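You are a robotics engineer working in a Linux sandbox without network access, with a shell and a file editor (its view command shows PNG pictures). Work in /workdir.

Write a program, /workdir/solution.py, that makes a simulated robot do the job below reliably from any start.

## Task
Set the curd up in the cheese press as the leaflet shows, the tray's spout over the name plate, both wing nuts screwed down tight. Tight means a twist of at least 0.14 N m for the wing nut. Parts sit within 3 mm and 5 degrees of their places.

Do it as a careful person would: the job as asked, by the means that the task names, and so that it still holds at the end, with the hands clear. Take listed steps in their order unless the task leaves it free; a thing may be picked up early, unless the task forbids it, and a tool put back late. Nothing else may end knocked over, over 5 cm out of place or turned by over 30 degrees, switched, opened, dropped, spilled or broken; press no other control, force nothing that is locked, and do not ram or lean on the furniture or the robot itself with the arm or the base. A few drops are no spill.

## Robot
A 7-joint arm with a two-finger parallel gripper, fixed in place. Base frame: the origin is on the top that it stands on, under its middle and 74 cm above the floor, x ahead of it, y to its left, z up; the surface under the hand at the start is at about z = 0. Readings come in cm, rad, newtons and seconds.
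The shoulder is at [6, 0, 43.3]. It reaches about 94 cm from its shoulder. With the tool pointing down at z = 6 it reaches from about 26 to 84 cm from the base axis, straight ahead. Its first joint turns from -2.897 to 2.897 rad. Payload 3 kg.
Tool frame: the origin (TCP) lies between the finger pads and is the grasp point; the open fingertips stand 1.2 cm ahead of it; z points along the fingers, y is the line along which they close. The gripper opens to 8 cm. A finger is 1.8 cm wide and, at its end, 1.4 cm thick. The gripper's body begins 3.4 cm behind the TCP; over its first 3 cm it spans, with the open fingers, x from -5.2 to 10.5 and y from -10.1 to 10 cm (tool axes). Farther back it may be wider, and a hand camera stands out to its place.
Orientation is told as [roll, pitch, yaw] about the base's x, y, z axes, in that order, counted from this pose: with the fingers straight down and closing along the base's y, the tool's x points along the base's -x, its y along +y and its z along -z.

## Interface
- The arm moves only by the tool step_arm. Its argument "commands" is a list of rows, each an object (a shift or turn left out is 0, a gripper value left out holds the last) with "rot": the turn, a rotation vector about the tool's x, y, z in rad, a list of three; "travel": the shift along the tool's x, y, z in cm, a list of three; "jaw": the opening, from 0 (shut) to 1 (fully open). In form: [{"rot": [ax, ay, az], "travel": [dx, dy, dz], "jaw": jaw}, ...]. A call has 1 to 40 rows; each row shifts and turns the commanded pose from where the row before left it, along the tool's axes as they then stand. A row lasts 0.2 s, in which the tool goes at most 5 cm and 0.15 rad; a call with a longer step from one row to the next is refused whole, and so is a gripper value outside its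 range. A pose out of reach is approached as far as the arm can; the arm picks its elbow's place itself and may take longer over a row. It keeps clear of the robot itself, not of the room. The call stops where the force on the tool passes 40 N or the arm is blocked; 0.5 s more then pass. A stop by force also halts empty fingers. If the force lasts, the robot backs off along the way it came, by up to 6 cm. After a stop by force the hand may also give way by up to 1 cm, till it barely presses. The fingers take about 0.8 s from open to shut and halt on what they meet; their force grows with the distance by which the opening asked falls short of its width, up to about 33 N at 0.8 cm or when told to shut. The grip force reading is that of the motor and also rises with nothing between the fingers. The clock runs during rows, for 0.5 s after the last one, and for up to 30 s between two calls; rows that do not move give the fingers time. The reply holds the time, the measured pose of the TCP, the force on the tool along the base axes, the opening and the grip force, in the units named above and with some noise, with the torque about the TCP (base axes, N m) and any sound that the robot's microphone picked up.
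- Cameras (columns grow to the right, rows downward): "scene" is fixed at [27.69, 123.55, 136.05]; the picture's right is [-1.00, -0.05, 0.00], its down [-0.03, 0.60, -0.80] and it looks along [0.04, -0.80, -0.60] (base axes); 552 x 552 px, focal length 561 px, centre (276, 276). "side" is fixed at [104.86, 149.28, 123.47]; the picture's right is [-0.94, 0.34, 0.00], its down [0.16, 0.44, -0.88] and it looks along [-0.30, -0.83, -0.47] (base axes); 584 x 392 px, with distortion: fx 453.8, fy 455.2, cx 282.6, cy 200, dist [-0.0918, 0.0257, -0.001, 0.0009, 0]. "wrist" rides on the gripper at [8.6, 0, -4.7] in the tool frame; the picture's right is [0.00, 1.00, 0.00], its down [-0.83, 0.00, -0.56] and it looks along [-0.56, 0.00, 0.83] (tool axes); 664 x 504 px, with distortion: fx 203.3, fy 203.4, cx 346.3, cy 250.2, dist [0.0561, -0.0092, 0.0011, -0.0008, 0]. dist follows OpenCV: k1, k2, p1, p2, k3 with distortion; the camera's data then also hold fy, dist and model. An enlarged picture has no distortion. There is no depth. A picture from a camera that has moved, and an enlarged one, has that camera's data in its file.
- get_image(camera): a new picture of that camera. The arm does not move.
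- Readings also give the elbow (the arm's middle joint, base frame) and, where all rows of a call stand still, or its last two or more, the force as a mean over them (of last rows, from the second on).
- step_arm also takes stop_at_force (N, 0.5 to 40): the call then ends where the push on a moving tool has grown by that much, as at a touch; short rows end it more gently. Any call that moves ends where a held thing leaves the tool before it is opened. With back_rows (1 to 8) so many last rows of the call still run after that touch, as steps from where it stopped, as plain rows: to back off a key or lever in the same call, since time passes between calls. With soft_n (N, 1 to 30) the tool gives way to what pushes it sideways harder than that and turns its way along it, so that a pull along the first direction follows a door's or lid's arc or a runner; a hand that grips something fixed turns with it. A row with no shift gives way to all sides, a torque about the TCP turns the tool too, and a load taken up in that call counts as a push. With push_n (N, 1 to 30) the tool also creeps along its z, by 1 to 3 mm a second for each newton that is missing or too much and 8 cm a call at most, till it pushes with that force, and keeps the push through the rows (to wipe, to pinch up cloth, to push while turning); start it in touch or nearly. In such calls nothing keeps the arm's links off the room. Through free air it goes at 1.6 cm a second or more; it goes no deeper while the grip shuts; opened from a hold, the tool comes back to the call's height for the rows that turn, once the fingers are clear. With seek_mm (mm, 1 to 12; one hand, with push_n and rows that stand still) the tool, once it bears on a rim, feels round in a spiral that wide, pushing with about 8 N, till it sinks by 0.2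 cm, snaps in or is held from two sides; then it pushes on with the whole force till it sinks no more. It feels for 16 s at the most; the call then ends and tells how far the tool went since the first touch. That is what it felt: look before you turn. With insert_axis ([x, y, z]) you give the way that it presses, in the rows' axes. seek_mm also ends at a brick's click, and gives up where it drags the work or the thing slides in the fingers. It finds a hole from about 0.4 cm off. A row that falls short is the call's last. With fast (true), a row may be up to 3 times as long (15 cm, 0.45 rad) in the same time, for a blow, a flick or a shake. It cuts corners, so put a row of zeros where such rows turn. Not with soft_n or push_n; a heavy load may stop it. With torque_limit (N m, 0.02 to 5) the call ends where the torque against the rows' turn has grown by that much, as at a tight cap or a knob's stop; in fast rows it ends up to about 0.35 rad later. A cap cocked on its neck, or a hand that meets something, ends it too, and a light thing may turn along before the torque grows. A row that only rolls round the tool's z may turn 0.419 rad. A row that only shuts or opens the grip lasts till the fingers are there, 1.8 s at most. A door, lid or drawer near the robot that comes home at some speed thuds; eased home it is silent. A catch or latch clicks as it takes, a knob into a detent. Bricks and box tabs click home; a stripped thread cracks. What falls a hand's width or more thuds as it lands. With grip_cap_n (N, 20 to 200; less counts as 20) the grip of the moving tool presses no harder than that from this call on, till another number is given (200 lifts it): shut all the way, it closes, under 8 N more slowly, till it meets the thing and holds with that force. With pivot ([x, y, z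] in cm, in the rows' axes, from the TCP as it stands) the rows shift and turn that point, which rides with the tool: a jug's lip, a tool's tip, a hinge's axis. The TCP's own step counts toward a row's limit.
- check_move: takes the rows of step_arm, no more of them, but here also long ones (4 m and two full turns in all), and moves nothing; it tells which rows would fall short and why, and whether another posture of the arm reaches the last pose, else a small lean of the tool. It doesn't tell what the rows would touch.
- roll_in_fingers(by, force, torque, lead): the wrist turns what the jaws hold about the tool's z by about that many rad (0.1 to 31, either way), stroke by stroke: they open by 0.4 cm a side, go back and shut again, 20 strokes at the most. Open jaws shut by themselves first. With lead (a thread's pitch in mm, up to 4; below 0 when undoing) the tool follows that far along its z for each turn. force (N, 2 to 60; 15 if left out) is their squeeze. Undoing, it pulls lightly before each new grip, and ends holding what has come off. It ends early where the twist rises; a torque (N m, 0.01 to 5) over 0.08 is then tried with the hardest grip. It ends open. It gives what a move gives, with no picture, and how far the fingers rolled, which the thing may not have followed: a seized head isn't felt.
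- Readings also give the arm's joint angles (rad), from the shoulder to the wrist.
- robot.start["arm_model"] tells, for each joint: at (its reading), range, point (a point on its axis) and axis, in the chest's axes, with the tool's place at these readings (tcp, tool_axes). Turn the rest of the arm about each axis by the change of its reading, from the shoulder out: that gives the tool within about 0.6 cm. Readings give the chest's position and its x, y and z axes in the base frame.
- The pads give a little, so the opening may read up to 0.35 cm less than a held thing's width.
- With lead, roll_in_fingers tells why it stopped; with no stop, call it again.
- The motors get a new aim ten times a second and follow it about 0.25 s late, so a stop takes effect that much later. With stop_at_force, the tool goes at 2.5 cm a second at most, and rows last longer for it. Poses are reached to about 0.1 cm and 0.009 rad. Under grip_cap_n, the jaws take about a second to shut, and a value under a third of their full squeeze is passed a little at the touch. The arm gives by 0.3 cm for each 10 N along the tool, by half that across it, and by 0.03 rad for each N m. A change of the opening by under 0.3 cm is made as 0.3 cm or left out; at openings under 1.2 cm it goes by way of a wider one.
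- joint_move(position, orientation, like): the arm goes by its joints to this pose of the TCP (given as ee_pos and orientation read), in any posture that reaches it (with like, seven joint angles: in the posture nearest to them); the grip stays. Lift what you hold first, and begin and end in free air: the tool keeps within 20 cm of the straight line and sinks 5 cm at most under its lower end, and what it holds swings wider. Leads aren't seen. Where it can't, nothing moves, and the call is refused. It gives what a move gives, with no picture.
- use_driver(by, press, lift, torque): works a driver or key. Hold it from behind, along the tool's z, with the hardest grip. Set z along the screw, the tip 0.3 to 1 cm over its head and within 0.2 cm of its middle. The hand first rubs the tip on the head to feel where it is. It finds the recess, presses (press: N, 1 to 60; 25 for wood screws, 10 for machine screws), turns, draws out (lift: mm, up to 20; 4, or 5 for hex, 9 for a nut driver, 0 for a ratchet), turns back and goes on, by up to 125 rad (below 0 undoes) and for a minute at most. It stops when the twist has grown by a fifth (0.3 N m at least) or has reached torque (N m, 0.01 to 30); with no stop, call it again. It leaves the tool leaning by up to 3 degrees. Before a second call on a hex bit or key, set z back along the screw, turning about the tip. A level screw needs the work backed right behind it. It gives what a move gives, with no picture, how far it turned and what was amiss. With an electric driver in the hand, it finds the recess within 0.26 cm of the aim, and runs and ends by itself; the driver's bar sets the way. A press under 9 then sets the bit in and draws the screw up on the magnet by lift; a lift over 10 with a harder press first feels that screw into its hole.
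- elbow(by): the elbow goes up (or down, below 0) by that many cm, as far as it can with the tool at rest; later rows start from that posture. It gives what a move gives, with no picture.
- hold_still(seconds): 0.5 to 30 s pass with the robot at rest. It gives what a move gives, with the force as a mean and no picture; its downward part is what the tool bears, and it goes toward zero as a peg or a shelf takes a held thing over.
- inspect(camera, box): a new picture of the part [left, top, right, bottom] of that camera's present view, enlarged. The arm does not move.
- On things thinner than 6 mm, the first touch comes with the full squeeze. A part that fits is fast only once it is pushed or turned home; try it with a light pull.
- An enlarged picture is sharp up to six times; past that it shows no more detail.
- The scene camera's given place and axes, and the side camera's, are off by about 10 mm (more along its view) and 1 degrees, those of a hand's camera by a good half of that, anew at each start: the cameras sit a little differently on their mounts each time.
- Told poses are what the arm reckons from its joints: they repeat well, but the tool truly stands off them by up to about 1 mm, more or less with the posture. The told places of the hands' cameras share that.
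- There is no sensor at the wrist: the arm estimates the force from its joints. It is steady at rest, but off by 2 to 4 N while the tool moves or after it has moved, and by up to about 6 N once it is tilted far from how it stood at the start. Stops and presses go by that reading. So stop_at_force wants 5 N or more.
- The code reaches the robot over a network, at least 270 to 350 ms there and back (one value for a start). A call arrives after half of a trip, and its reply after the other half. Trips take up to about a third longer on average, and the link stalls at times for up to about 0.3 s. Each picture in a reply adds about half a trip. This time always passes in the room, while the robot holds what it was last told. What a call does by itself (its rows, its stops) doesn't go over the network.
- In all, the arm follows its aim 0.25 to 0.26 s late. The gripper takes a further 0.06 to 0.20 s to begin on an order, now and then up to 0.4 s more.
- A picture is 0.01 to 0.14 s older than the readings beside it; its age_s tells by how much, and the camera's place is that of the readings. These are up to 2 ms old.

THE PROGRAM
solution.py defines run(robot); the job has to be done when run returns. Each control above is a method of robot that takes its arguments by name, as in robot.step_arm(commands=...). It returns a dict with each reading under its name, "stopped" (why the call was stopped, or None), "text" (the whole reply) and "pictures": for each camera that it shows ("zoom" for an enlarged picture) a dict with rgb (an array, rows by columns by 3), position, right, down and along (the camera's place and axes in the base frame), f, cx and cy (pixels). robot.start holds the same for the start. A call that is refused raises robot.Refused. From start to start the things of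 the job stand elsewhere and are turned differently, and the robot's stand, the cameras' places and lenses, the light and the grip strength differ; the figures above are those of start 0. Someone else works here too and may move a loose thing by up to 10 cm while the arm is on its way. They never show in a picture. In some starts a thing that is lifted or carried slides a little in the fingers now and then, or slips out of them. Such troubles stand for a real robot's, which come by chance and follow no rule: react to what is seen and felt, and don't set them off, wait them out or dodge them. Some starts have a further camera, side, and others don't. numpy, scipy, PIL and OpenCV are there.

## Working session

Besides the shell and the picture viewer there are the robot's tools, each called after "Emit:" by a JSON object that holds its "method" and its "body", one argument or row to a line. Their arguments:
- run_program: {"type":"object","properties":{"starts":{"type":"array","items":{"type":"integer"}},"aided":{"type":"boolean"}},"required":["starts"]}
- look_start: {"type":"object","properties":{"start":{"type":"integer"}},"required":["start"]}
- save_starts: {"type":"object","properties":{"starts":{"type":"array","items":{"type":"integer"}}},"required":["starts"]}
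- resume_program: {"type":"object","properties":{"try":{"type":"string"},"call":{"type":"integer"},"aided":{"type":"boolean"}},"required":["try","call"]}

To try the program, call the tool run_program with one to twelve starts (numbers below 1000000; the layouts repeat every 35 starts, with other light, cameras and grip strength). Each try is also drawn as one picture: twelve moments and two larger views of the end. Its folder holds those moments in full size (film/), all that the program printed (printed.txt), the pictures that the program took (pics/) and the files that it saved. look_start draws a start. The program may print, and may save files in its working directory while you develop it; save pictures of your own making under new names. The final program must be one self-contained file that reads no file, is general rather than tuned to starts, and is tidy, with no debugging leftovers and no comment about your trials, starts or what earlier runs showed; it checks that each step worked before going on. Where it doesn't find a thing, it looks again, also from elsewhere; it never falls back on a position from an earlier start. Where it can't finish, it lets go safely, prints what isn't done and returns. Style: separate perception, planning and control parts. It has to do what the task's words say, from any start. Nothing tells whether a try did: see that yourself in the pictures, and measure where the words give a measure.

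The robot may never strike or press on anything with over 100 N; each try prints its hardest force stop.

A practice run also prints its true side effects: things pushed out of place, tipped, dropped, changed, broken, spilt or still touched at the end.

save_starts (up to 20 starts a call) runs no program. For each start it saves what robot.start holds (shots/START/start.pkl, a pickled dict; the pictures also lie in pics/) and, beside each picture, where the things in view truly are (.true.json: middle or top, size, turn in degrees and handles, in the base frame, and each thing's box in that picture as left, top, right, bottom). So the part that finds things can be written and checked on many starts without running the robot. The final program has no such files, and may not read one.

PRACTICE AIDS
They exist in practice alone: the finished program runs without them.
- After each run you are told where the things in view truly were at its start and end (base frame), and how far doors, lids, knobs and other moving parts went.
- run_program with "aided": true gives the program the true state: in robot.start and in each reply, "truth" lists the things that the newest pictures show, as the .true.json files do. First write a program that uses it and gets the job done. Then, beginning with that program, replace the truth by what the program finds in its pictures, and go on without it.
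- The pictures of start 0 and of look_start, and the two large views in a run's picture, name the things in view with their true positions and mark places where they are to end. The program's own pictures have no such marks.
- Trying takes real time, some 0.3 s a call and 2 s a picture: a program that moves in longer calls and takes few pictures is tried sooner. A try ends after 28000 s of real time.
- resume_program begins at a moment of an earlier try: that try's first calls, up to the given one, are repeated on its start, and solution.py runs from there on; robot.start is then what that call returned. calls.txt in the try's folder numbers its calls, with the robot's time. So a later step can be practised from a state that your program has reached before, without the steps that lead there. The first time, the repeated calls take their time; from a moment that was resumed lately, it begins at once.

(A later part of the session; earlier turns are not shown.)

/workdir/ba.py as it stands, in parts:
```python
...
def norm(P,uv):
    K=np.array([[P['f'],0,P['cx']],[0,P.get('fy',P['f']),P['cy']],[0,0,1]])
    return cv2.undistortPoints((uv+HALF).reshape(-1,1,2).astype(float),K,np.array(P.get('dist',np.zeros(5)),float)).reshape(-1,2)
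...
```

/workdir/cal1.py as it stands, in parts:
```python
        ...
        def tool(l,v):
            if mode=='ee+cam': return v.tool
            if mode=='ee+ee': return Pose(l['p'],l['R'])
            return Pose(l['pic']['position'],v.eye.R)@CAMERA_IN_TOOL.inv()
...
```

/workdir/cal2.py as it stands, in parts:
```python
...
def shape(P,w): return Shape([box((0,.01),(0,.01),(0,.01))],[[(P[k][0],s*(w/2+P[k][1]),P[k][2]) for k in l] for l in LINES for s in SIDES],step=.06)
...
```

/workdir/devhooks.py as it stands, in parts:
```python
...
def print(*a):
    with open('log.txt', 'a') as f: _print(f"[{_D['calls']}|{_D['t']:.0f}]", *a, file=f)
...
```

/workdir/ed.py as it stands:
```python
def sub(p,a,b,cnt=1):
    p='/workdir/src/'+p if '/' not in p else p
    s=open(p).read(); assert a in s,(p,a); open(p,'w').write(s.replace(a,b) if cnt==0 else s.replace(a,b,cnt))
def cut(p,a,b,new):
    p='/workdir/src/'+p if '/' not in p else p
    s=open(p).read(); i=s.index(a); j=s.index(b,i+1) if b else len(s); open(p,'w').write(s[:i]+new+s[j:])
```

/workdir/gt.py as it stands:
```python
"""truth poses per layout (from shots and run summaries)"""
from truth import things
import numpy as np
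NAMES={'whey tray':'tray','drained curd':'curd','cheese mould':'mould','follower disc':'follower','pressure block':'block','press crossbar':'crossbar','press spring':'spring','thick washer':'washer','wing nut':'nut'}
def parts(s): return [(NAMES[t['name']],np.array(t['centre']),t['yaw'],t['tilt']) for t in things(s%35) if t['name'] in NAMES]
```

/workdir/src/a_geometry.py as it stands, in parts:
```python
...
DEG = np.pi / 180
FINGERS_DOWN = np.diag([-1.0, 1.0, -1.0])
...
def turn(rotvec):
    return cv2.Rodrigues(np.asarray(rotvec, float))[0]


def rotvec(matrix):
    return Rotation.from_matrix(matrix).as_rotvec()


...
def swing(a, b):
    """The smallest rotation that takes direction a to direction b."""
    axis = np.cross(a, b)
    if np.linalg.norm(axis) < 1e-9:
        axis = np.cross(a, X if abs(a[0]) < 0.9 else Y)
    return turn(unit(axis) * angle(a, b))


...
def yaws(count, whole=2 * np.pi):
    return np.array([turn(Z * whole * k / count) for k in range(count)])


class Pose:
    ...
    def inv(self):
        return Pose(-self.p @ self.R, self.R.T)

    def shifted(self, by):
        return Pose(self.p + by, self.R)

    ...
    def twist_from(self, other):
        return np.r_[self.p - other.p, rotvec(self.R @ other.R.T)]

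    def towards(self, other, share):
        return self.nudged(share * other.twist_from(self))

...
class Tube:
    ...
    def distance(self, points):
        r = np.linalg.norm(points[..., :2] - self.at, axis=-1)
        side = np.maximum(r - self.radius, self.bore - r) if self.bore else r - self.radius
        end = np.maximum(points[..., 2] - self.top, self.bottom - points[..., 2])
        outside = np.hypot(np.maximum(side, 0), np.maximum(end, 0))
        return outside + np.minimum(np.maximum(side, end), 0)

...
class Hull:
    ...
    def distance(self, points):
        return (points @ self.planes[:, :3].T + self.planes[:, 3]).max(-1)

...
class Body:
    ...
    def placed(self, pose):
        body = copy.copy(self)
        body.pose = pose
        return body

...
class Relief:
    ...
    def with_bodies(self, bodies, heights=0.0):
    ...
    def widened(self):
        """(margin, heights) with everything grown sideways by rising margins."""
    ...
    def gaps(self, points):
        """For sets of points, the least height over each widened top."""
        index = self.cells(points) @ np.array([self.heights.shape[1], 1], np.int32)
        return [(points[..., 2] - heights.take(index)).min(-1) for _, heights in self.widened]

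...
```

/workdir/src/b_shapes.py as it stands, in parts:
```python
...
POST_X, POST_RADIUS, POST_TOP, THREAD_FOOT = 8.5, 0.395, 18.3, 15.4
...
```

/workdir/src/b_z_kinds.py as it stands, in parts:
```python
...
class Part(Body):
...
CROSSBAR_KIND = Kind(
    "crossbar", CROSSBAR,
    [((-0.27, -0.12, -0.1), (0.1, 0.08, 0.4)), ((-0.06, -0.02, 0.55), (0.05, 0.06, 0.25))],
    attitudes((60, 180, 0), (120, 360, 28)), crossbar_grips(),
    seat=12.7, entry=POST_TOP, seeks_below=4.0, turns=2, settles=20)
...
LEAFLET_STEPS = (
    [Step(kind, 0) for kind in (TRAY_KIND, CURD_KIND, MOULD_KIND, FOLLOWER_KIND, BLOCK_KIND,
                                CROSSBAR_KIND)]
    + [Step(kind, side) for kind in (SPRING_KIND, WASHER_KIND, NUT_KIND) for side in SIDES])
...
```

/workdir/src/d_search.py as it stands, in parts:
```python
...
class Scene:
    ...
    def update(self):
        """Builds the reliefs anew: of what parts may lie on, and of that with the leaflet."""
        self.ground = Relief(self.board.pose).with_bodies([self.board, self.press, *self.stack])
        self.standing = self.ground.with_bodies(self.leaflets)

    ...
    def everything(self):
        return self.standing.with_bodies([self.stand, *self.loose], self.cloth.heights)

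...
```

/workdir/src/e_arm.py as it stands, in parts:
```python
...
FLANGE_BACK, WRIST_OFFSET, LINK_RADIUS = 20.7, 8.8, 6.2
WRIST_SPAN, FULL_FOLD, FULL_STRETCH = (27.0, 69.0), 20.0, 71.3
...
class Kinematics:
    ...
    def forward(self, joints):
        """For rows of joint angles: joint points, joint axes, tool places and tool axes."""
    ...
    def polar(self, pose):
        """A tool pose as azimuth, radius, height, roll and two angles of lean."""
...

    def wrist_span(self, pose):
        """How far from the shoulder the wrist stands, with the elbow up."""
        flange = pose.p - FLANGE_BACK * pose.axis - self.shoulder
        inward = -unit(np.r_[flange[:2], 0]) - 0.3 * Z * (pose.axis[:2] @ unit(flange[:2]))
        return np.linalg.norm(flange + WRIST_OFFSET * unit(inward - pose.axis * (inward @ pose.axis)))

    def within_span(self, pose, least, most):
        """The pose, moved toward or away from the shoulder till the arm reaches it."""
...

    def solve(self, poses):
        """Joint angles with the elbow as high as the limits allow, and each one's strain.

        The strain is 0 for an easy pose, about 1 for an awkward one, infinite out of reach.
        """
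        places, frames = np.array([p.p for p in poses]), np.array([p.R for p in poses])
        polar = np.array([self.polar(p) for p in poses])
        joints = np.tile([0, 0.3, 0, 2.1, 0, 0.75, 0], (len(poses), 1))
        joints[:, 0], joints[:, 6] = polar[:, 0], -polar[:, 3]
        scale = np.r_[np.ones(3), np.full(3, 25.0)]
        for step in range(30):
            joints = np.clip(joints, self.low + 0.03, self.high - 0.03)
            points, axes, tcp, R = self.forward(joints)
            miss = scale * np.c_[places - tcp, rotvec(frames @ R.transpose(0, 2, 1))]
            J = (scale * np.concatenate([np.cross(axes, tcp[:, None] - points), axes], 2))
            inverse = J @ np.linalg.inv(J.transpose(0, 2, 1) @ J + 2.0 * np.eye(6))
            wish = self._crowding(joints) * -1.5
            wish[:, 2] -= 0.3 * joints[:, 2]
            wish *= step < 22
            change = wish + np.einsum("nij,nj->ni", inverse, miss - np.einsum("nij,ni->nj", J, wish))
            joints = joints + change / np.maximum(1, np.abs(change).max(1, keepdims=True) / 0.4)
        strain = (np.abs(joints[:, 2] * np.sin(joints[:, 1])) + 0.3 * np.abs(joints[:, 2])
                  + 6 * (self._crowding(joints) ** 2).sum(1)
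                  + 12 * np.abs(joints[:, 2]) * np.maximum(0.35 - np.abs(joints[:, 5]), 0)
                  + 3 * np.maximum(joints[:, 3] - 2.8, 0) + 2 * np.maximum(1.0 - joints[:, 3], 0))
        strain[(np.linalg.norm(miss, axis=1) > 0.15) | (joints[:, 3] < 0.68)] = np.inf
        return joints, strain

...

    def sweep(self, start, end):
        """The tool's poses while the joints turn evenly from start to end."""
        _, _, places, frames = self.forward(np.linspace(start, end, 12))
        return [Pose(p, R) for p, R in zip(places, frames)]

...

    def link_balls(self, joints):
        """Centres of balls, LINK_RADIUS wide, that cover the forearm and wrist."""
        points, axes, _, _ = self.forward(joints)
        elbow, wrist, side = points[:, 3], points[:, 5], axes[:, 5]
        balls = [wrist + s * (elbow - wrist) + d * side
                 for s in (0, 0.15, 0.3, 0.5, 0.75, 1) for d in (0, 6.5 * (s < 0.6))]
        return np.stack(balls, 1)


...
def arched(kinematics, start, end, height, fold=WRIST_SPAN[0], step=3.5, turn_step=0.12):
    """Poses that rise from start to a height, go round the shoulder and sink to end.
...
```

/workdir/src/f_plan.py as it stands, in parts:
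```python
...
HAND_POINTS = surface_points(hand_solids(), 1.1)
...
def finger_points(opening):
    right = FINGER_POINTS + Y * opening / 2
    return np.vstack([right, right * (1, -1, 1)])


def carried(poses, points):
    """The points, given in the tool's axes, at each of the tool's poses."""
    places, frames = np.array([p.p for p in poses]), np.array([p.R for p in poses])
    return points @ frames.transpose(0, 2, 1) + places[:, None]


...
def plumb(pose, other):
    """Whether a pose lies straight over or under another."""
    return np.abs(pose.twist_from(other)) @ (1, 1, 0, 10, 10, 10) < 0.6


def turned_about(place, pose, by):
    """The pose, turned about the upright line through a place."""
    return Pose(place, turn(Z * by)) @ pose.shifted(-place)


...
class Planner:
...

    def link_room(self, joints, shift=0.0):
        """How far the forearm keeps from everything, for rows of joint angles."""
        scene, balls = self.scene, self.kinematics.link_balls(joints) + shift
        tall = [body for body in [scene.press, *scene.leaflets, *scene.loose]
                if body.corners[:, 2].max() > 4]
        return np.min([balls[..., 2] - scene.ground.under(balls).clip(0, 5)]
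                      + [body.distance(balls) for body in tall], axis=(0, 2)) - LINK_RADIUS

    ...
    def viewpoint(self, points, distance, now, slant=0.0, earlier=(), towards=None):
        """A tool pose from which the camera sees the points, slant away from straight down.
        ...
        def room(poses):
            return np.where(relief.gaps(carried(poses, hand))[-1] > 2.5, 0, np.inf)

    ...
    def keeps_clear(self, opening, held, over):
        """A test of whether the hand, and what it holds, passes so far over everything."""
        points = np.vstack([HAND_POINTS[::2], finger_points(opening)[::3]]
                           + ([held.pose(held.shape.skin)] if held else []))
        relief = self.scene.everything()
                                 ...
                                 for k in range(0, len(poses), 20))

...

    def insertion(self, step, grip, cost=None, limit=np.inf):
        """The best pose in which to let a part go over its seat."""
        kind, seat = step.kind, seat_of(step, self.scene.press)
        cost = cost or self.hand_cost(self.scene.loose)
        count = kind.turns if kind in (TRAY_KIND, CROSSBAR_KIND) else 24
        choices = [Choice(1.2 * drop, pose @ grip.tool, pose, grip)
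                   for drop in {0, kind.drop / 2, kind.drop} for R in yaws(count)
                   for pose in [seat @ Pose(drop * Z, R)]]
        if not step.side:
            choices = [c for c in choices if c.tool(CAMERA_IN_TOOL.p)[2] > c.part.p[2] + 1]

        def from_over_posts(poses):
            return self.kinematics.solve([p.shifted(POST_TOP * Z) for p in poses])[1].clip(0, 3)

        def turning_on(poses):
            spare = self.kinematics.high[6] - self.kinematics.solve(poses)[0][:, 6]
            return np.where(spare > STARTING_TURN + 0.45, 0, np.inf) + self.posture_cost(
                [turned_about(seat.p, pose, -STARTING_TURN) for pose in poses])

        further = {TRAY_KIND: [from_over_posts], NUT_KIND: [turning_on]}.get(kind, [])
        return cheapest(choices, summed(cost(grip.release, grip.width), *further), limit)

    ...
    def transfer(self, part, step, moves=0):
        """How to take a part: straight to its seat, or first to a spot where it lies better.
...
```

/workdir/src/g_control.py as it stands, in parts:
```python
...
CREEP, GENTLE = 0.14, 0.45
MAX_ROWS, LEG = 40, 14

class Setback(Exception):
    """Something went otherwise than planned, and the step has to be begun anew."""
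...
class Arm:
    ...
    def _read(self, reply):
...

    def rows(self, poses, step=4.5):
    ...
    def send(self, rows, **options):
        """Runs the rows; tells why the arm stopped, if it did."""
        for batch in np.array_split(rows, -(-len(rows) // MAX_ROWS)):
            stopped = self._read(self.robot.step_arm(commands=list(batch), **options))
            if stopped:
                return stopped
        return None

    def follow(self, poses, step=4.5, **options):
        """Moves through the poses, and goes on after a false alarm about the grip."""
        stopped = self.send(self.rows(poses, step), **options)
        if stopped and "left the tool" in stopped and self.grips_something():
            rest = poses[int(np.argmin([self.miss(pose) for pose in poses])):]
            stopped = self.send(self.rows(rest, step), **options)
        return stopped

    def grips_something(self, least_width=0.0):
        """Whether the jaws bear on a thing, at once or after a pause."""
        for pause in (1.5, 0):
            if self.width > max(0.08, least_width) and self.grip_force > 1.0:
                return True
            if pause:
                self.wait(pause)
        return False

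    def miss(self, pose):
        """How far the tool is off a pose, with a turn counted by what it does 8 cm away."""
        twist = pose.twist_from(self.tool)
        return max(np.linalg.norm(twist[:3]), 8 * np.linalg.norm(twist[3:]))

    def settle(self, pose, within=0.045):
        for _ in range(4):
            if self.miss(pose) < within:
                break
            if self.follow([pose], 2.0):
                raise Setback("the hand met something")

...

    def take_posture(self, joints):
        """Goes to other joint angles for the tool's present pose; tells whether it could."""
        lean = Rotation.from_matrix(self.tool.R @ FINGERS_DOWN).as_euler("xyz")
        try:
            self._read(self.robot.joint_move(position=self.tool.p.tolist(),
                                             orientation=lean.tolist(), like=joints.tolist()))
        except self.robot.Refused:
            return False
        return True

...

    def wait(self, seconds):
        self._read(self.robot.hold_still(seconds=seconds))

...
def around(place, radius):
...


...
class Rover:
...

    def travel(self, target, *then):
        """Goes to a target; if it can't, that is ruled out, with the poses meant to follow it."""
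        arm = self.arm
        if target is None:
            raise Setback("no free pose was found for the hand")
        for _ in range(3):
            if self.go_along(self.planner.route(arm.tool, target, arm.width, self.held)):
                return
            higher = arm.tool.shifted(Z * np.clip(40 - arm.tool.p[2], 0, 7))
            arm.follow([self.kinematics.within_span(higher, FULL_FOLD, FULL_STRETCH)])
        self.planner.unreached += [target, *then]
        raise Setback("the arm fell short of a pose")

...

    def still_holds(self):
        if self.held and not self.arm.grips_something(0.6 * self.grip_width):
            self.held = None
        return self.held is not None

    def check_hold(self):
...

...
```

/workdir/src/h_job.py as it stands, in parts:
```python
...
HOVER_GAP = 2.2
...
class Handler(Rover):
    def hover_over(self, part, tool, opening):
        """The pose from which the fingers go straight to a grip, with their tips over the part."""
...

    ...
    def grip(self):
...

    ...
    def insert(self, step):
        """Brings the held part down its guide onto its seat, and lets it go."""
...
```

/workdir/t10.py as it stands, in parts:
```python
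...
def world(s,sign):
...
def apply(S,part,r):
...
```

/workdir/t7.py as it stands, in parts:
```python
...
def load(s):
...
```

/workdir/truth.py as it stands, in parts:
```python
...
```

```bash
cd /workdir && sed -n 255,363p src/a_geometry.py; sed -n '/^class Scene/,$p' src/d_search.py; grep -n "STAND\b" -A8 src/b_shapes.py | head -40
```

```text
        self.__dict__.update(whole.__dict__)
        self.whole, self.scale, self.play = whole, np.array([1, share, 1]), whole.play / 2

    def distance(self, points):
        return self.whole.distance(points / self.scale)

    def entry(self, points, rays, skin=0.015):
        return self.whole.entry(points / self.scale, rays / self.scale, skin)

    def edges(self, eyes, every=1):
        points, tangents, seen = self.whole.edges(eyes / self.scale, every)
        return points * self.scale, tangents * self.scale, seen


class Body:
    """A shape at a pose."""

    def __init__(self, shape, pose):
        self.shape, self.pose = shape, pose

    @property
    def middle(self):
        return self.pose(self.shape.middle)

    def distance(self, points):
        return self.shape.distance(self.pose.local(points))

    def hides(self, points, eye, skin=-0.03):
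        points = self.pose.local(points)
        return self.shape.entry(points, self.pose.local(eye) - points, skin) < 1

    @property
    def corners(self):
        return self.pose(self.shape.corners)

    def placed(self, pose):
        body = copy.copy(self)
        body.pose = pose
        return body

    def turned(self, rotation):
        """The body turned about its middle (outer axes)."""
        R = rotation @ self.pose.R
        return self.placed(Pose(self.middle - R @ self.shape.middle, R))


class Relief:
    """How high things stand over the table, as a grid round a centre."""

    CELL, HALF = 0.125, (480, 420)

    def __init__(self, centre):
        self.centre = centre
        self.heights = np.zeros((2 * self.HALF[0], 2 * self.HALF[1]), np.float32)

    def with_bodies(self, bodies, heights=0.0):
        relief = Relief(self.centre)
        np.maximum(self.heights, heights, out=relief.heights)
        for body in bodies:
            for solid in body.shape.solids:
                corners = body.pose(solid.corners)
                cells = self.cells(corners)
                low, high = np.maximum(cells.min(0) - 1, 0), cells.max(0) + 2
                window = relief.heights[low[0]:high[0], low[1]:high[1]]
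                above = self.places(np.argwhere(np.ones(window.shape)) + low, 60.0)
                down = np.tile(-body.pose.R[2], (len(above), 1))
                top = 60.0 - solid.entry(body.pose.local(above), down, 0.0)
                np.maximum(window, top.reshape(window.shape), out=window)
        return relief

    def cells(self, points):
        cells = self.centre.local(points)[..., :2] / self.CELL + self.HALF
        return np.clip(cells, 0, np.array(self.heights.shape) - 1).astype(np.int32)

    def places(self, cells, z):
        local = (cells + 0.5 - self.HALF) * self.CELL
        return self.centre(np.concatenate([local, np.full_like(local[..., :1], z)], -1))

    def under(self, points):
        cells = self.cells(points)
        return self.heights[cells[..., 0], cells[..., 1]]

    def landing(self, origin, ray, over):
        """Where a downward ray first comes within over of the top."""
        points = origin + np.arange(4, 150, 0.2)[:, None] * ray
        return points[np.argmax(points[:, 2] - over <= self.under(points))]

    def widened(self):
        """(margin, heights) with everything grown sideways by rising margins."""
        levels, heights = [(0.0, self.heights)], self.heights
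        for step in range(1, 13):
            kernel = cv2.MORPH_RECT if step % 2 else cv2.MORPH_CROSS
            heights = cv2.dilate(heights, cv2.getStructuringElement(kernel, (3, 3)))
            if step in (1, 2, 4, 7, 12):
                levels.append((step * self.CELL, heights))
        return levels

    def gaps(self, points):
        """For sets of points, the least height over each widened top."""
        index = self.cells(points) @ np.array([self.heights.shape[1], 1], np.int32)
        return [(points[..., 2] - heights.take(index)).min(-1) for _, heights in self.widened]

    def clearance(self, points):
        """How far sets of points keep from everything. Room underneath counts double."""
        margins = [margin for margin, _ in self.widened]
        least = [np.maximum(margin, 2 * gap)
                 for margin, gap in zip([-np.inf] + margins, self.gaps(points))]
        return np.minimum(np.min(least, axis=0), margins[-1])
class Scene:
    """What is known to stand where. Seated parts are kept in the press's axes."""

    def __init__(self, press):
        self.press, self.board = press, Body(BOARD, press.pose)
        self.stand, self.leaflets = Body(ROBOT_STAND, Pose()), []
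        self.cloth = Relief(press.pose)
        self.loose, self.seated, self.false_leads = [], {}, []
        self.update()

    def update(self):
        """Builds the reliefs anew: of what parts may lie on, and of that with the leaflet."""
        self.ground = Relief(self.board.pose).with_bodies([self.board, self.press, *self.stack])
        self.standing = self.ground.with_bodies(self.leaflets)

    @property
    def stack(self):
        return [Part(step.kind, self.press.pose @ pose) for step, pose in self.seated.items()]

    @property
    def fixtures(self):
        return [self.stand, *self.leaflets]

    @property
    def screens(self):
        return [self.press, *self.fixtures, *self.stack]

    def others(self, part):
        """The loose parts but for the one that lies where this part does."""
        return [p for p in self.loose
                if p.kind is not part.kind or np.linalg.norm(p.middle - part.middle) > 1.5]

    def everything(self):
        return self.standing.with_bodies([self.stand, *self.loose], self.cloth.heights)

    def may_hold_part(self, place):
        return bool((np.abs(self.board.pose.local(place)[:2]) < (56, 42)).all() and place[2] < 20
                    and self.standing.under(place) < self.ground.under(place) + 2
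                    and self.cloth.under(place) < 5)

    def trust_in(self, part):
        """Halved for each time that a closer look found no such part there."""
        return 0.5 ** sum(lead.kind is part.kind and np.linalg.norm(lead.middle - part.middle) < 2
                          for lead in self.false_leads)

    def note_seated(self, step, part):
        pose = Pose(part.pose.p, swing(part.pose.axis, Z) @ part.pose.R)
        self.seated[step] = self.press.pose.inv() @ pose
        if step.kind is not NUT_KIND:
            self.seated[step].p[2] = step.kind.seat
        self.loose = self.others(part)
        self.update()

    def note_surroundings(self, overview, views):
        if views:
            self.board = refit(self.board, views, (1.0, 0.3), slack(0.5, 0.02, 0.05, 1))[1]
        self.leaflets = find_leaflets(self.board, overview, views) or self.leaflets
        self.cloth = Relief(self.board.pose)
        self.cloth.heights[:] = cloth_heights(self.cloth, [overview, *views], self.screens)
        self.update()

    def note_loose_parts(self, views):
        wanted = collections.Counter(s.kind for s in LEAFLET_STEPS if s not in self.seated)
        self.loose = []
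        for kind, count in wanted.items():
            self.loose += find_parts(kind, count, views, self, self.loose + self.stack)
114:ROBOT_STAND = Shape([box((-30, 14.7), (-13.1, 21.7), (6.4, 10)), Tube(8.5, 10, 50, at=(6, 0))])
115-
116-FINGERTIP_Z, FULL_OPENING, PAD_MIDDLE = 1.2, 8.0, (0.0, 0.0, 0.35)
117-
118-
119-def finger_solids(opening):
120-    solids = []
121-    for s in SIDES:
122-        y = s * opening / 2
```

```bash
cd /workdir && cat ed.py t10.py dl.py && cp -r src /tmp/src_before_joint && grep -n "arched\|from_polar\|elbow_height\|plumb\|WRIST_RANGE\|keeps_clear\|WRIST_SPAN\|\.sweep\|polar(" src/*
```

```text
def sub(p,a,b,cnt=1):
    p='/workdir/src/'+p if '/' not in p else p
    s=open(p).read(); assert a in s,(p,a); open(p,'w').write(s.replace(a,b) if cnt==0 else s.replace(a,b,cnt))
def cut(p,a,b,new):
    p='/workdir/src/'+p if '/' not in p else p
    s=open(p).read(); i=s.index(a); j=s.index(b,i+1) if b else len(s); open(p,'w').write(s[:i]+new+s[j:])
# offline planning on the truth of all layouts
from dv import *
from truth import things
W=pickle.load(open('worlds.pkl','rb'))
K={s.kind.name:s.kind for s in LEAFLET_STEPS}
from gt import NAMES
def world(s,sign):
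    T=things(s); bed=[t for t in T if t['name']=='cheese press bed']
    if not bed: return None
    B=Pose([*bed[0]['centre'][:2],0],turn(Z*bed[0]['yaw']*DEG)); S=Scene(Body(PRESS,B))
    w=W.get(s) or W[2]; P0=Pose(*w['press']); S.leaflets=[Body(LEAFLET,B@P0.inv()@Pose(*w['leaf']))]
    if s in W: S.cloth.heights[:]=w['cloth']
    S.update()
    for t in T:
        if t['name'] not in NAMES: continue
        kind=[k for n,k in K.items() if NAMES[t['name']] in n][0]; c=np.array(t['centre']); tl=t['tilt']*DEG; R=turn(Z*t['yaw']*DEG); l=B.local(c)
        out=B.R@unit([np.sign(l[0])*(abs(l[0])>31),np.sign(l[1]+2)*(abs(l[1]+2)>13),0])
        if kind is NUT_KIND:
            a=[R@turn(X*tl*g) for g in (sign,-sign)]
            R=a[0] if abs(t['tilt']-90)<8 or not tl else max(a,key=lambda r:(r[:,2]@out)*np.sign(t['tilt']-90))
        elif t['tilt']>60: R=R@turn(X*tl)
        elif kind is CROSSBAR_KIND: R=max([R@turn(X*tl*g) for g in SIDES],key=lambda r:r[:,2]@out)
        elif tl: R=turn(np.cross(Z,out)*tl)@R
        p=Part(kind,Pose(c-R@kind.shape.middle,R)); p=laid_flat(p,S.ground) if t['tilt'] in(0,90) and laid_flat(p,S.ground) else p
        S.loose.append(p)
    if sum(p.kind is WASHER_KIND for p in S.loose)<2:
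        S.loose=[p for p in S.loose if p.kind is not WASHER_KIND]+[Part(WASHER_KIND,B@Pose([x,1,2])) for x in(17,24)]
    return S
def apply(S,part,r):
    S.loose.remove(part)
    if r.to_seat: return None
    p=Part(part.kind,r.put.part)
    if angle(p.pose.axis,Z)<40*DEG: p=p.turned(swing(p.pose.axis,Z)); p=p.placed(p.pose.shifted(Z*(1.2-p.pose.p[2])))
    else: p=p.turned(swing(p.pose.axis,unit(p.pose.axis*(1,1,0)))); p=laid_flat(p,S.ground) or p
    S.loose.append(p); return p
if __name__=='__main__':
  for s in map(int,sys.argv[2:]):
    S=world(s,int(sys.argv[1]))
    if not S: continue
    pl=Planner(Kinematics(pickle.load(open(f'shots/{s}/start.pkl','rb'))),S); o=''; t00=time.time()
    for step in LEAFLET_STEPS:
        ps=[p for p in S.loose if p.kind is step.kind]; e=''; 
        for rep in range(4):
            if not ps: break
            t0=time.time(); part=ps[0]; r=pl.transfer(part,step,rep)
            if not r.pick: e+='!!FAIL'; S.loose.remove(part); break
            if r.cost>3.5 or time.time()-t0>4 or not r.to_seat: e+=f'({r.pick.cost:.1f}+{r.put.cost:.1f})'+(f'[{time.time()-t0:.0f}s]' if time.time()-t0>4 else '')+('P' if r.pick.grip not in part.kind.grips else '')
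            p=apply(S,part,r)
            if not p: break
            ps=[p]; e+=f'>{angle(r.put.part.axis,Z)/DEG:.0f}'
        if e: o+=' '+step.kind.name[:3]+e
        S.seated[step]=Pose([step.side*POST_X,0,step.kind.seat]); S.update()
    print(s,o,f'{time.time()-t00:.0f}s',flush=True)
# offline: full source + dev loaders
import sys,glob,time,pickle,json,os
for f in sorted(glob.glob('/workdir/src/[a-z]_*.py')): exec(compile(open(f).read(),f,'exec'))
_h=open('/workdir/devhooks.py').read(); _p=print
exec(_h[:_h.index('@_wrap(View')]); print=_p
_d=open('/workdir/dv.py').read(); exec(_d[_d.index('from mont'):])
src/e_arm.py:8:WRIST_SPAN, FULL_FOLD, FULL_STRETCH = (27.0, 69.0), 20.0, 71.3
src/e_arm.py:40:    def polar(self, pose):
src/e_arm.py:49:    def from_polar(self, polar):
src/e_arm.py:77:        polar = np.array([self.polar(p) for p in poses])
src/e_arm.py:110:    def elbow_height(self, joints):
src/e_arm.py:130:def arched(kinematics, start, end, height, fold=WRIST_SPAN[0], step=3.5, turn_step=0.12):
src/e_arm.py:137:    a, b = kinematics.polar(rise), kinematics.polar(sink)
src/e_arm.py:142:             + [kinematics.from_polar(a + (b - a) * (i + 1) / count) for i in range(count)]
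src/e_arm.py:149:        most = max(WRIST_SPAN[1], spans[0] - room[0], spans[1] - room[1])
src/f_plan.py:9:WRIST_RANGE = np.vstack([radius * yaws(32)[:, 0] for radius in (8, 12)]) - FLANGE_BACK * Z
src/f_plan.py:83:def plumb(pose, other):
src/f_plan.py:219:        azimuth = self.kinematics.polar(Pose(target))[0]
src/f_plan.py:245:    def keeps_clear(self, opening, held, over):
src/f_plan.py:258:        clear = self.keeps_clear(opening, held, 1.0)
src/f_plan.py:259:        for fold, height in itertools.product((WRIST_SPAN[0], FULL_FOLD),
src/f_plan.py:261:            poses = arched(self.kinematics, start, end, height, fold)
src/f_plan.py:263:                       if not (plumb(p, start) or plumb(p, end))]
src/f_plan.py:264:            if not between or (self.scene.standing.gaps(carried(between, WRIST_RANGE))[-1].min()
src/g_control.py:203:        clear = self.planner.keeps_clear(arm.width, self.held, 2.5)
src/g_control.py:204:        if (np.isfinite(strain) and clear(kinematics.sweep(arm.joints, ideal))
src/g_control.py:207:        if kinematics.elbow_height(ideal) - kinematics.elbow_height(arm.joints) > 0.5:
src/g_control.py:248:            self.arm.follow(arched(self.kinematics, self.arm.tool, pose, 40))
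src/g_control.py:262:        ahead, mount = self.kinematics.polar(self.arm.tool)[0], (0.0, None)
src/h_screw.py:25:        yaw = (kinematics.polar(nut.pose)[0] - (kinematics.low[6] + kinematics.high[6]) / 2
src/i_run.py:107:        return self.survey(self.overview(self.kinematics.polar(scene.press.pose)[0]), spread=1.25)
src/i_run.py:131:        arm.follow([self.kinematics.within_span(clear, FULL_FOLD, WRIST_SPAN[1])])
```

```bash
cd /workdir && cat > /tmp/e.py <<'EOF'
import sys; sys.path.insert(0,'/workdir')
from ed import *
f='e_arm.py'
sub(f,'WRIST_SPAN, FULL_FOLD, FULL_STRETCH = (27.0, 69.0), 20.0, 71.3','FULL_FOLD, EASY_SPAN, FULL_STRETCH = 20.0, (21.0, 69.0), 71.3\nSWEEP_STEP = np.array([0.02, 0.02, 0.03, 0.03, 0.06, 0.06, 0.1])')
cut(f,'    def polar(self, pose):','    def wrist_span','''    def tool_at(self, joints):
        _, _, places, frames = self.forward(joints[None])
        return Pose(places[0], frames[0])

    def azimuth(self, place):
        return np.arctan2(*(place - self.shoulder)[1::-1])

    def first_guess(self, pose):
        """A posture with the elbow up that faces a pose and has the hand rolled like it."""
        azimuth = self.azimuth(pose.p)
        relative = turn(-Z * azimuth) @ pose.R @ FINGERS_DOWN
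        roll = rotvec(swing(Z, relative[:, 2]).T @ relative)[2]
        return azimuth, 0.3, 0, 2.1, 0, 0.75, 135 * DEG - (roll + 135 * DEG) % (2 * np.pi)

''')
cut(f,'    def solve(self, poses):','        scale = np.r_','''    def solve(self, poses, near=None):
        """Joint angles for each pose, and its strain: 0 if easy, infinite out of reach.

        They lie close to the posture near, or else have the elbow as high as the limits allow.
        """
        places, frames = np.array([p.p for p in poses]), np.array([p.R for p in poses])
        joints = np.array([self.first_guess(p) if near is None else near for p in poses])
        free_steps, stride = (22, 0.4) if near is None else (0, 0.15)
''')
sub(f,'wish *= step < 22','wish *= step < free_steps')
sub(f,'np.abs(change).max(1, keepdims=True) / 0.4)','np.abs(change).max(1, keepdims=True) / stride)')
cut(f,'    def sweep(self','    def link_balls','''    def posture_for(self, pose, then=None):
        """The posture for a pose; if it can be, one from which the arm goes straight on to then."""
        if then:
            joints = self.solve([pose], self.solve([then])[0][0])[0][0]
            if pose.apart_from(self.tool_at(joints)) < 0.15:
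                return joints
        return self.solve([pose])[0][0]

    def column(self, pose, joints, heights):
        """Postures that lift the tool from a pose to some heights, as plumb as the arm allows."""
        span = self.wrist_span(pose)
        limits = min(span - 0.01, EASY_SPAN[0]), max(span + 0.01, EASY_SPAN[1])
        return self.solve([self.within_span(pose.shifted(Z * max(0, height - pose.p[2])), *limits)
                           for height in heights], joints)[0]

''')
cut(f,'def arched(',None,'''def sweep(start, end):
    """Postures, about 1.5 cm apart at the hand, while the joints turn evenly from start to end."""
    return np.linspace(start, end, 2 + int(np.abs((end - start) / SWEEP_STEP).max()))


def thinned(postures, clear):
    """The postures after the first, less those that a short or a clear sweep can skip."""
    here, *rest = postures
    while rest:
        last = next((k for k in range(len(rest) - 1, 0, -1)
                     if np.abs(rest[k] - here).max() < 0.2 or clear(here, rest[k])), 0)
        here, *rest = rest[last:]
        yield here
''')
f='a_geometry.py'
sub(f,'    def towards(self, other, share):','''    def apart_from(self, other):
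        """How far off another pose is, with a turn counted by what it does 8 cm away."""
        twist = self.twist_from(other)
        return max(np.linalg.norm(twist[:3]), 8 * np.linalg.norm(twist[3:]))

    def towards(self, other, share):''')
sub(f,'    def clearance(self, points):','''    def headroom(self, points):
        """For sets of points, the least height over everything that is near them."""
        cells = self.cells(points)
        return (points[..., 2] - self.widened[-1][1][cells[..., 0], cells[..., 1]]).min(-1)

    def clearance(self, points):''')
f='f_plan.py'
sub(f,'WRIST_RANGE = np.vstack([radius * yaws(32)[:, 0] for radius in (8, 12)]) - FLANGE_BACK * Z\n','LOWEST_FLIGHT, HIGHEST_FLIGHT = 6.0, 50.0\n')
cut(f,'def plumb(','def turned_about','')
sub(f,'def link_room(self, joints, shift=0.0):','def link_room(self, joints):')
sub(f,'link_balls(joints) + shift','link_balls(joints)')
sub(f,'self.kinematics.polar(Pose(target))[0]','self.kinematics.azimuth(target)')
sub(f,'relief.gaps(carried(poses, hand))[-1] > 2.5','relief.headroom(carried(poses, hand)) > 2.5')
cut(f,'    def keeps_clear(','    def insertion(','''    def keeps_clear(self, opening, held):
        """A test of whether the arm, and what it holds, sweeps clear from a posture to another."""
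        points = np.vstack([HAND_POINTS[::2], finger_points(opening)[::3]]
                           + ([held.pose(held.shape.skin)] if held else []))
        relief = self.scene.everything()

        def clear(start, end):
            postures = sweep(start, end)
            _, _, places, frames = self.kinematics.forward(postures)
            swept = (points @ frames.transpose(0, 2, 1) + places[:, None]).reshape(-1, 3)
            return (swept[:, 2].min() > LOWEST_FLIGHT and relief.headroom(swept) > 1.5
                    and self.link_room(postures).min() > 1.0)

        return clear

    def route(self, start, end, opening, held=None):
        """Postures by which the hand rises, crosses as low as it can and sinks again.

        Each end of the way is given as (the tool's pose, the posture).
        """
        clear = self.keeps_clear(opening, held)
        heights = np.arange(min(start[0].p[2], end[0].p[2], HIGHEST_FLIGHT - 1), HIGHEST_FLIGHT, 2.5)
        up, down = self.kinematics.column(*start, heights), self.kinematics.column(*end, heights)
        top = next((k for k in range(len(heights)) if clear(up[k], down[k])), len(heights) - 1)
        return [*thinned(up[:top + 1], clear), down[top], *thinned(down[top::-1], clear)]

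''')
f='g_control.py'
sub(f,'MAX_ROWS, LEG = 40, 14','MAX_ROWS, LONGEST_SWEEP = 40, 1.1')
cut(f,'    def miss(self, pose):','    def settle','''    def miss(self, pose):
        return pose.apart_from(self.tool)

''')
cut(f,'    def take_posture(self, joints):','    def wait(','''    def sweep_to(self, pose, joints):
        """Goes to a pose and posture by the joints, or by rows if that is refused."""
        lean = Rotation.from_matrix(pose.R @ FINGERS_DOWN).as_euler("xyz")
        try:
            return self._read(self.robot.joint_move(
                position=pose.p.tolist(), orientation=lean.tolist(), like=joints.tolist()))
        except self.robot.Refused:
            return self.follow([pose], 3.0)

''')
cut(f,'    def travel(self','    def still_holds','''    def travel(self, target, then=None):
        """Goes to a target; if it can't, that is ruled out, with the pose meant to follow it."""
        arm = self.arm
        if target is None:
            raise Setback("no free pose was found for the hand")
        goal = target, self.kinematics.posture_for(target, then)
        for _ in range(3):
            route = self.planner.route((arm.tool, arm.joints), goal, arm.width, self.held)
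            if all(map(self.take_posture, route)) and arm.miss(target) < 0.5:
                return
        self.planner.unreached += [target, then or target]
        raise Setback("the arm fell short of a pose")

    def take_posture(self, goal):
        """Turns the joints evenly to a posture, piece by piece; tells whether they got there."""
        arm = self.arm
        turns = np.abs(goal - arm.joints)
        pieces = (turns.max() > 0.012) * (1 + int(turns[:-1].max() / LONGEST_SWEEP))
        for joints in np.linspace(arm.joints, goal, pieces + 1)[1:]:
            pose = self.kinematics.tool_at(joints)
            stopped = arm.sweep_to(pose, joints)
            self.check_hold()
            if stopped and "left the tool" not in stopped:
                raise Setback("the hand was stopped on its way")
            if arm.miss(pose) > 1.0:
                return False
        return True

''')
sub(f,'self.arm.follow(arched(self.kinematics, self.arm.tool, pose, 40))','self.take_posture(self.kinematics.posture_for(pose))')
sub(f,'self.kinematics.polar(self.arm.tool)[0]','self.kinematics.azimuth(self.arm.tool.p)')
sub('h_screw.py','kinematics.polar(nut.pose)[0]','kinematics.azimuth(nut.pose.p)')
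sub('i_run.py','self.kinematics.polar(scene.press.pose)[0]','self.kinematics.azimuth(scene.press.pose.p)')
sub('i_run.py','within_span(clear, FULL_FOLD, WRIST_SPAN[1])','within_span(clear, *EASY_SPAN)')
EOF
python3 /tmp/e.py && grep -n "towards(" src/* | head; grep -n "FULL_FOLD" src/*
```

```text
src/a_geometry.py:100:    def towards(self, other, share):
src/e_arm.py:8:FULL_FOLD, EASY_SPAN, FULL_STRETCH = 20.0, (21.0, 69.0), 71.3
```

```bash
cd /workdir && cat > /tmp/e.py <<'EOF'
import sys; sys.path.insert(0,'/workdir')
from ed import *
cut('a_geometry.py','    def towards(self','    @property\n    def axis','')
sub('e_arm.py','FULL_FOLD, EASY_SPAN, FULL_STRETCH = 20.0, (21.0, 69.0), 71.3','EASY_SPAN, FULL_STRETCH = (21.0, 69.0), 71.3')
f='g_control.py'
cut(f,'    def follow(self','    def grips_something','''    def false_alarm(self, stopped):
        return bool(stopped) and "left the tool" in stopped and self.grips_something()

    def follow(self, poses, step=4.5, **options):
        """Moves through the poses, and goes on after a false alarm about the grip."""
        stopped = self.send(self.rows(poses, step), **options)
        if self.false_alarm(stopped):
            rest = poses[int(np.argmin([self.miss(pose) for pose in poses])):]
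            stopped = self.send(self.rows(rest, step), **options)
        return stopped

    def sweep_to(self, pose, joints):
        """Goes to a pose and posture by the joints, or by rows if that is refused."""
        lean = Rotation.from_matrix(pose.R @ FINGERS_DOWN).as_euler("xyz")
        aim = {"position": pose.p.tolist(), "orientation": lean.tolist(), "like": joints.tolist()}
        try:
            stopped = self._read(self.robot.joint_move(**aim))
            if self.false_alarm(stopped):
                stopped = self._read(self.robot.joint_move(**aim))
        except self.robot.Refused:
            stopped = self.follow([pose], 3.0)
        return stopped

''')
s=open('/workdir/src/g_control.py').read()
i=s.rindex('    def sweep_to'); j=s.index('    def wait(')
open('/workdir/src/g_control.py','w').write(s[:i]+s[j:])
sub(f,'if stopped and "left the tool" not in stopped:','if stopped:')
EOF
python3 /tmp/e.py; cat dv.py | head -20
cat > t19.py <<'EOF'
# offline routes on the truth of all layouts: least clearance along each route
exec(open('t10.py').read().split("if __name__")[0])
class H: pass
def check(pl, a, b, opening, held, tag):
    K=pl.kinematics; t0=time.process_time(); way=[a[1]]+pl.route(a,b,opening,held); cpu=time.process_time()-t0
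    S=pl.scene; rel=S.standing.with_bodies(S.loose); pts=np.vstack([HAND_POINTS,finger_points(opening)]+([held.pose(held.shape.skin)] if held else []))
    worst=[9,9,9]; n=0; dur=0
    for p,q in zip(way,way[1:]):
        if np.abs(p-q).max()<.012: continue
        n+=1; dur+=1.1+np.abs(p-q).max()/.75
        Q=sweep(p,q); _,_,P,R=K.forward(Q); W=pts@R.transpose(0,2,1)+P[:,None]
        worst=np.minimum(worst,[rel.clearance(W).min(),S.stand.distance(W).min(),pl.link_room(Q).min()])
    miss=b[0].apart_from(K.tool_at(way[-1])); STAT.append((n,dur,cpu))
    if min(worst)<0.6 or miss>.2: return f' {tag}{np.round(worst,1)}'+(f'miss{miss:.1f}' if miss>.2 else '')
    return ''
STAT=[]
for s in map(int,sys.argv[2:]):
    S=world(s,int(sys.argv[1]))
    if not S: continue
    Kn=Kinematics(pickle.load(open(f'shots/{s}/start.pkl','rb'))); pl=Planner(Kn,S); o=''; h=H(); h.planner=pl; h.kinematics=Kn
    now=Kn.tool_at(Kn.zero),Kn.zero
    def go(T,then,opening,held,tag):
        global now,o
        if T is None: o+=' NONE'+tag; return
        g=T,Kn.posture_for(T,then); o+=check(pl,now,g,opening,held,tag); now=g
    for step in LEAFLET_STEPS:
        ps=[p for p in S.loose if p.kind is step.kind]; nm=step.kind.name[:3]
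        for rep in range(4):
            if not ps: break
            part=ps[0]; r=pl.transfer(part,step,rep)
            if not r.pick: o+=' FAIL'+nm; S.loose.remove(part); break
            go(pl.viewpoint(around(part.middle,.5),15+1.3*part.shape.reach,now[0],slant=.45),None,4,None,nm+'V')
            g=r.pick.grip; go(Handler.hover_over(h,Part(part.kind,r.pick.part),r.pick.tool,g.opening),r.pick.tool,g.opening,None,nm+'H')
            held=part.placed(g.tool.inv()); S.loose.remove(part); k=step.kind
            T=r.put.tool.shifted(Z*(k.entry-r.put.part.p[2]+HOVER_GAP)-5*S.press.pose.R[:,1]*(k is CROSSBAR_KIND)) if r.to_seat else r.put.tool.shifted(3*Z)
            go(T,r.put.tool,g.width,held,nm+('S' if r.to_seat else 'A')); S.loose.append(part)
            T=Handler.hover_over(h,Part(k,r.put.part),r.put.tool,g.release); now=T,Kn.posture_for(T,r.put.tool)
            p=apply(S,part,r)
            if not p: break
            ps=[p]
        S.seated[step]=Pose([step.side*POST_X,0,step.kind.seat]); S.update()
    print(s,o,flush=True)
A=np.array(STAT); print('pieces,dur,cpu mean',A.mean(0),'max',A.max(0))
EOF
(time python3 t19.py 1 $(seq 26 34) 0 1 2 3 4 5 6 7 8 > /tmp/o1.txt 2>&1) 2>&1 | grep real & python3 t19.py 1 $(seq 9 25) > /tmp/o2.txt 2>&1; wait; cat /tmp/o1.txt /tmp/o2.txt
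```

```text
import sys,pickle,glob,time,json
for f in sorted(glob.glob('/workdir/src/[a-f]_*.py')): exec(compile(open(f).read(),f,'exec'))
from mont import mont
from PIL import Image
np.set_printoptions(precision=2,suppress=True,linewidth=180)
def overlay(view,bodies,crop=True,others=(),pad=20,size=480):
    im=np.ascontiguousarray((255*np.clip(view.rgb/255.,0,1)**.7).astype(np.uint8)); U=[np.zeros((0,2))]
    for b in bodies:
        (P,),T,(vis,)=b.shape.edges(b.pose.local([view.eye.p])); W=b.pose(P[vis])
        U.append(view.project(W[view.shows(W,others)]))
    U=np.vstack(U); lo=np.zeros(2);hi=np.array(im.shape[1::-1],float)
    if crop and len(U):
        c=(U.min(0)+U.max(0))/2; h=(U.max(0)-U.min(0)).max()/2+pad; lo=c-h; hi=c+h
    s=size/(hi-lo)[0]
    M=np.array([[s,0,-lo[0]*s],[0,s,-lo[1]*s]]); im=cv2.warpAffine(im,M,(size,int((hi-lo)[1]*s+.5)),flags=cv2.INTER_CUBIC)
    for u in (U-lo)*s: cv2.circle(im,(int(u[0]*16),int(u[1]*16)),11,(255,0,255),-1,cv2.LINE_AA,4)
    return im
def loadpic(f):
    p=json.load(open(f[:-4]+'.json')); p['rgb']=np.array(Image.open(f).convert('RGB')); return p
def picview(f,opening=8):
real	0m2.732s
Traceback (most recent call last):
  File "/workdir/t19.py", line 32, in <module>
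    go(pl.viewpoint(around(part.middle,.5),15+1.3*part.shape.reach,now[0],slant=.45),None,4,None,nm+'V')
                    ^^^^^^
NameError: name 'around' is not defined. Did you mean: 'round'?
Traceback (most recent call last):
  File "/workdir/t19.py", line 32, in <module>
    go(pl.viewpoint(around(part.middle,.5),15+1.3*part.shape.reach,now[0],slant=.45),None,4,None,nm+'V')
                    ^^^^^^
NameError: name 'around' is not defined. Did you mean: 'round'?
```

```bash
cd /workdir && sed -i "s/^class H: pass/class H: pass\nfor f in sorted(glob.glob('src\/[g-h]_*.py')): exec(compile(open(f).read(),f,'exec'))/" t19.py; export OMP_NUM_THREADS=1 OPENBLAS_NUM_THREADS=1
(time python3 t19.py 1 $(seq 26 34) 0 1 2 3 4 5 6 7 8 > /tmp/o1.txt 2>&1) 2>&1 | grep real & python3 t19.py 1 $(seq 9 25) > /tmp/o2.txt 2>&1; wait; cat /tmp/o1.txt /tmp/o2.txt
```

```text
real	5m17.036s
26  winH[0.5 9.  9. ] winA[0.5 9.  9. ]
28  winH[1.5 0.6 9. ] winS[1.5 0.6 9. ]
29 
30 
31  winH[1.5 0.6 9. ] winS[1.5 0.6 9. ]
32 
33 
34 
0 
2 
3  winA[1.5 0.3 7.2]
4 
5 
6 
7 
8 
pieces,dur,cpu mean [2.5  4.95 0.07] max [ 6.   16.74  0.18]
9 
11 
12 
13 
14  croA[1.5 0.4 9. ] croS[1.5 7.7 9. ]miss0.2
15 
16 
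17  FAILcur mouV[-0.7  9.   8.6]
18 
19 
20  croS[1.5 8.7 8.4]miss0.2 winH[1.5 0.6 9. ] winS[1.5 0.6 9. ]
21  winH[0.2 9.  9. ] winS[0.2 9.  9. ]
23  winH[1.5 0.6 9. ] winS[1.5 0.6 9. ]
24  croS[ 1.5 -1.2  9. ] winH[1.5 0.6 9. ] winS[1.5 0.6 9. ]
25 
pieces,dur,cpu mean [2.54 5.08 0.06] max [ 7.   17.46  0.15]
```

```bash
cd /workdir && sed "s/^    if min(worst)<0.6 or miss>.2: return/    if min(worst)<0.45:\n        print(tag,'from',a[0].p,a[0].axis,'to',b[0].p,b[0].axis)\n        for p,q in zip(way,way[1:]):\n            Q=sweep(p,q); _,_,P,R=K.forward(Q); W=pts@R.transpose(0,2,1)+P[:,None]; d=S.stand.distance(W); print('   ',P[-1],q,rel.clearance(W).min().round(1),d.min().round(1),W.reshape(-1,3)[d.argmin()])\n    if min(worst)<0.6 or miss>.2: return/" t19.py > /tmp/t19b.py; export OMP_NUM_THREADS=1; python3 -c "exec(open('/tmp/t19b.py').read())" 1 24 14 > /tmp/o1.txt 2>&1 & python3 -c "exec(open('/tmp/t19b.py').read())" 1 17 3 > /tmp/o2.txt 2>&1; wait; cat /tmp/o1.txt /tmp/o2.txt
```

```text
croS from [14.79 27.32  6.5 ] [ 0.09 -0.11 -0.99] to [29.   31.5  21.95] [ 0.  0. -1.]
    [14.79 27.32  9.  ] [ 1.64  0.4  -0.28  2.91 -0.01 -0.07 -2.41] 1.5 -1.2 [ 8.04 20.55  7.71]
    [14.79 27.32 11.5 ] [ 1.75  0.28 -0.39  2.95 -0.01  0.02 -2.42] 1.5 -1.2 [ 8.04 20.55  7.71]
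    [14.79 27.32 14.  ] [ 1.96  0.17 -0.63  2.98 -0.1   0.11 -2.37] 1.5 0.0 [ 6.93 21.38 10.02]
    [29.   31.5  21.95] [ 0.92 -0.01  0.02  2.76  0.    0.39 -0.63] 1.5 2.4 [ 7.37 23.02 12.37]
    [29.   31.5  21.95] [ 0.92 -0.01  0.02  2.76  0.    0.39 -0.63] 1.5 11.7 [26.4  32.15 20.75]
24  croS[ 1.5 -1.2  9. ] winH[1.5 0.6 9. ] winS[1.5 0.6 9. ]
croA from [15.23 25.9   6.78] [ 0.14 -0.48 -0.87] to [33.6  46.89  7.48] [-0.37 -0.21 -0.91]
    [15.23 25.9  11.78] [ 1.27  0.29  0.03  2.74 -0.47  0.63 -0.09] 1.5 0.4 [15.08 22.08  6.55]
    [15.23 25.9  16.78] [ 1.25  0.09  0.07  2.79 -0.38  0.76 -0.18] 1.5 0.7 [15.43 22.18 10.25]
    [33.6  46.89 16.78] [ 0.99  0.59 -0.01  1.9   0.22  1.05  0.31] 1.5 3.7 [15.21 25.33 13.67]
    [33.6  46.89  9.28] [0.99 0.76 0.   1.86 0.24 0.94 0.29] 1.5 15.1 [18.56 36.81  7.52]
    [33.6  46.89  7.48] [0.99 0.8  0.   1.84 0.24 0.91 0.28] 1.5 15.1 [18.56 36.81  7.52]
14  croA[1.5 0.4 9. ] croS[1.5 7.7 9. ]miss0.2
pieces,dur,cpu mean [2.57 5.44 0.07] max [ 6.   17.46  0.13]
mouV from [55.3  21.18  9.75] [ 0.  0. -1.] to [63.3  39.83 21.98] [ 0.21  0.15 -0.97]
    [55.3  21.18 17.25] [ 0.4   0.42 -0.    2.26  0.    0.46 -0.38] -0.7 31.3 [46.04 26.05 27.55]
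    [63.3  39.83 21.98] [ 0.61  0.62  0.    1.83  0.    0.43 -0.  ] 1.5 31.3 [46.04 26.05 27.55]
    [63.3  39.83 21.98] [ 0.61  0.62  0.    1.83  0.    0.43 -0.  ] 1.5 37.1 [51.84 44.04 36.15]
17  FAILcur mouV[-0.7  9.   8.6]
winA from [17.55 21.55  6.72] [-0.49 -0.12 -0.87] to [12.19 69.37  5.78] [-0.49 -0.12 -0.87]
    [17.55 21.55 10.78] [ 1.03  0.29 -0.03  2.83  0.73  0.55  0.03] 1.5 0.3 [14.98 21.53  9.91]
    [17.55 21.55 13.28] [ 1.05  0.18 -0.07  2.86  0.65  0.61  0.1 ] 1.5 0.3 [14.98 21.53  9.91]
    [17.55 21.55 20.78] [ 1.04 -0.15 -0.13  2.93  0.4   0.83  0.32] 1.5 2.0 [16.66 21.75 11.87]
    [12.19 69.37 20.78] [ 1.37  0.87 -0.    1.33  0.5   1.23  0.88] 1.5 9.3 [17.35 20.68 19.26]
    [12.19 69.37  8.28] [1.37 1.12 0.01 1.21 0.52 1.11 0.83] 1.5 37.8 [14.72 59.49 12.17]
    [12.19 69.37  5.78] [1.37 1.18 0.01 1.16 0.52 1.1  0.82] 1.5 37.8 [14.72 59.49  9.67]
3  winA[1.5 0.3 7.2]
pieces,dur,cpu mean [2.5  4.83 0.07] max [ 6.   10.94  0.11]
```

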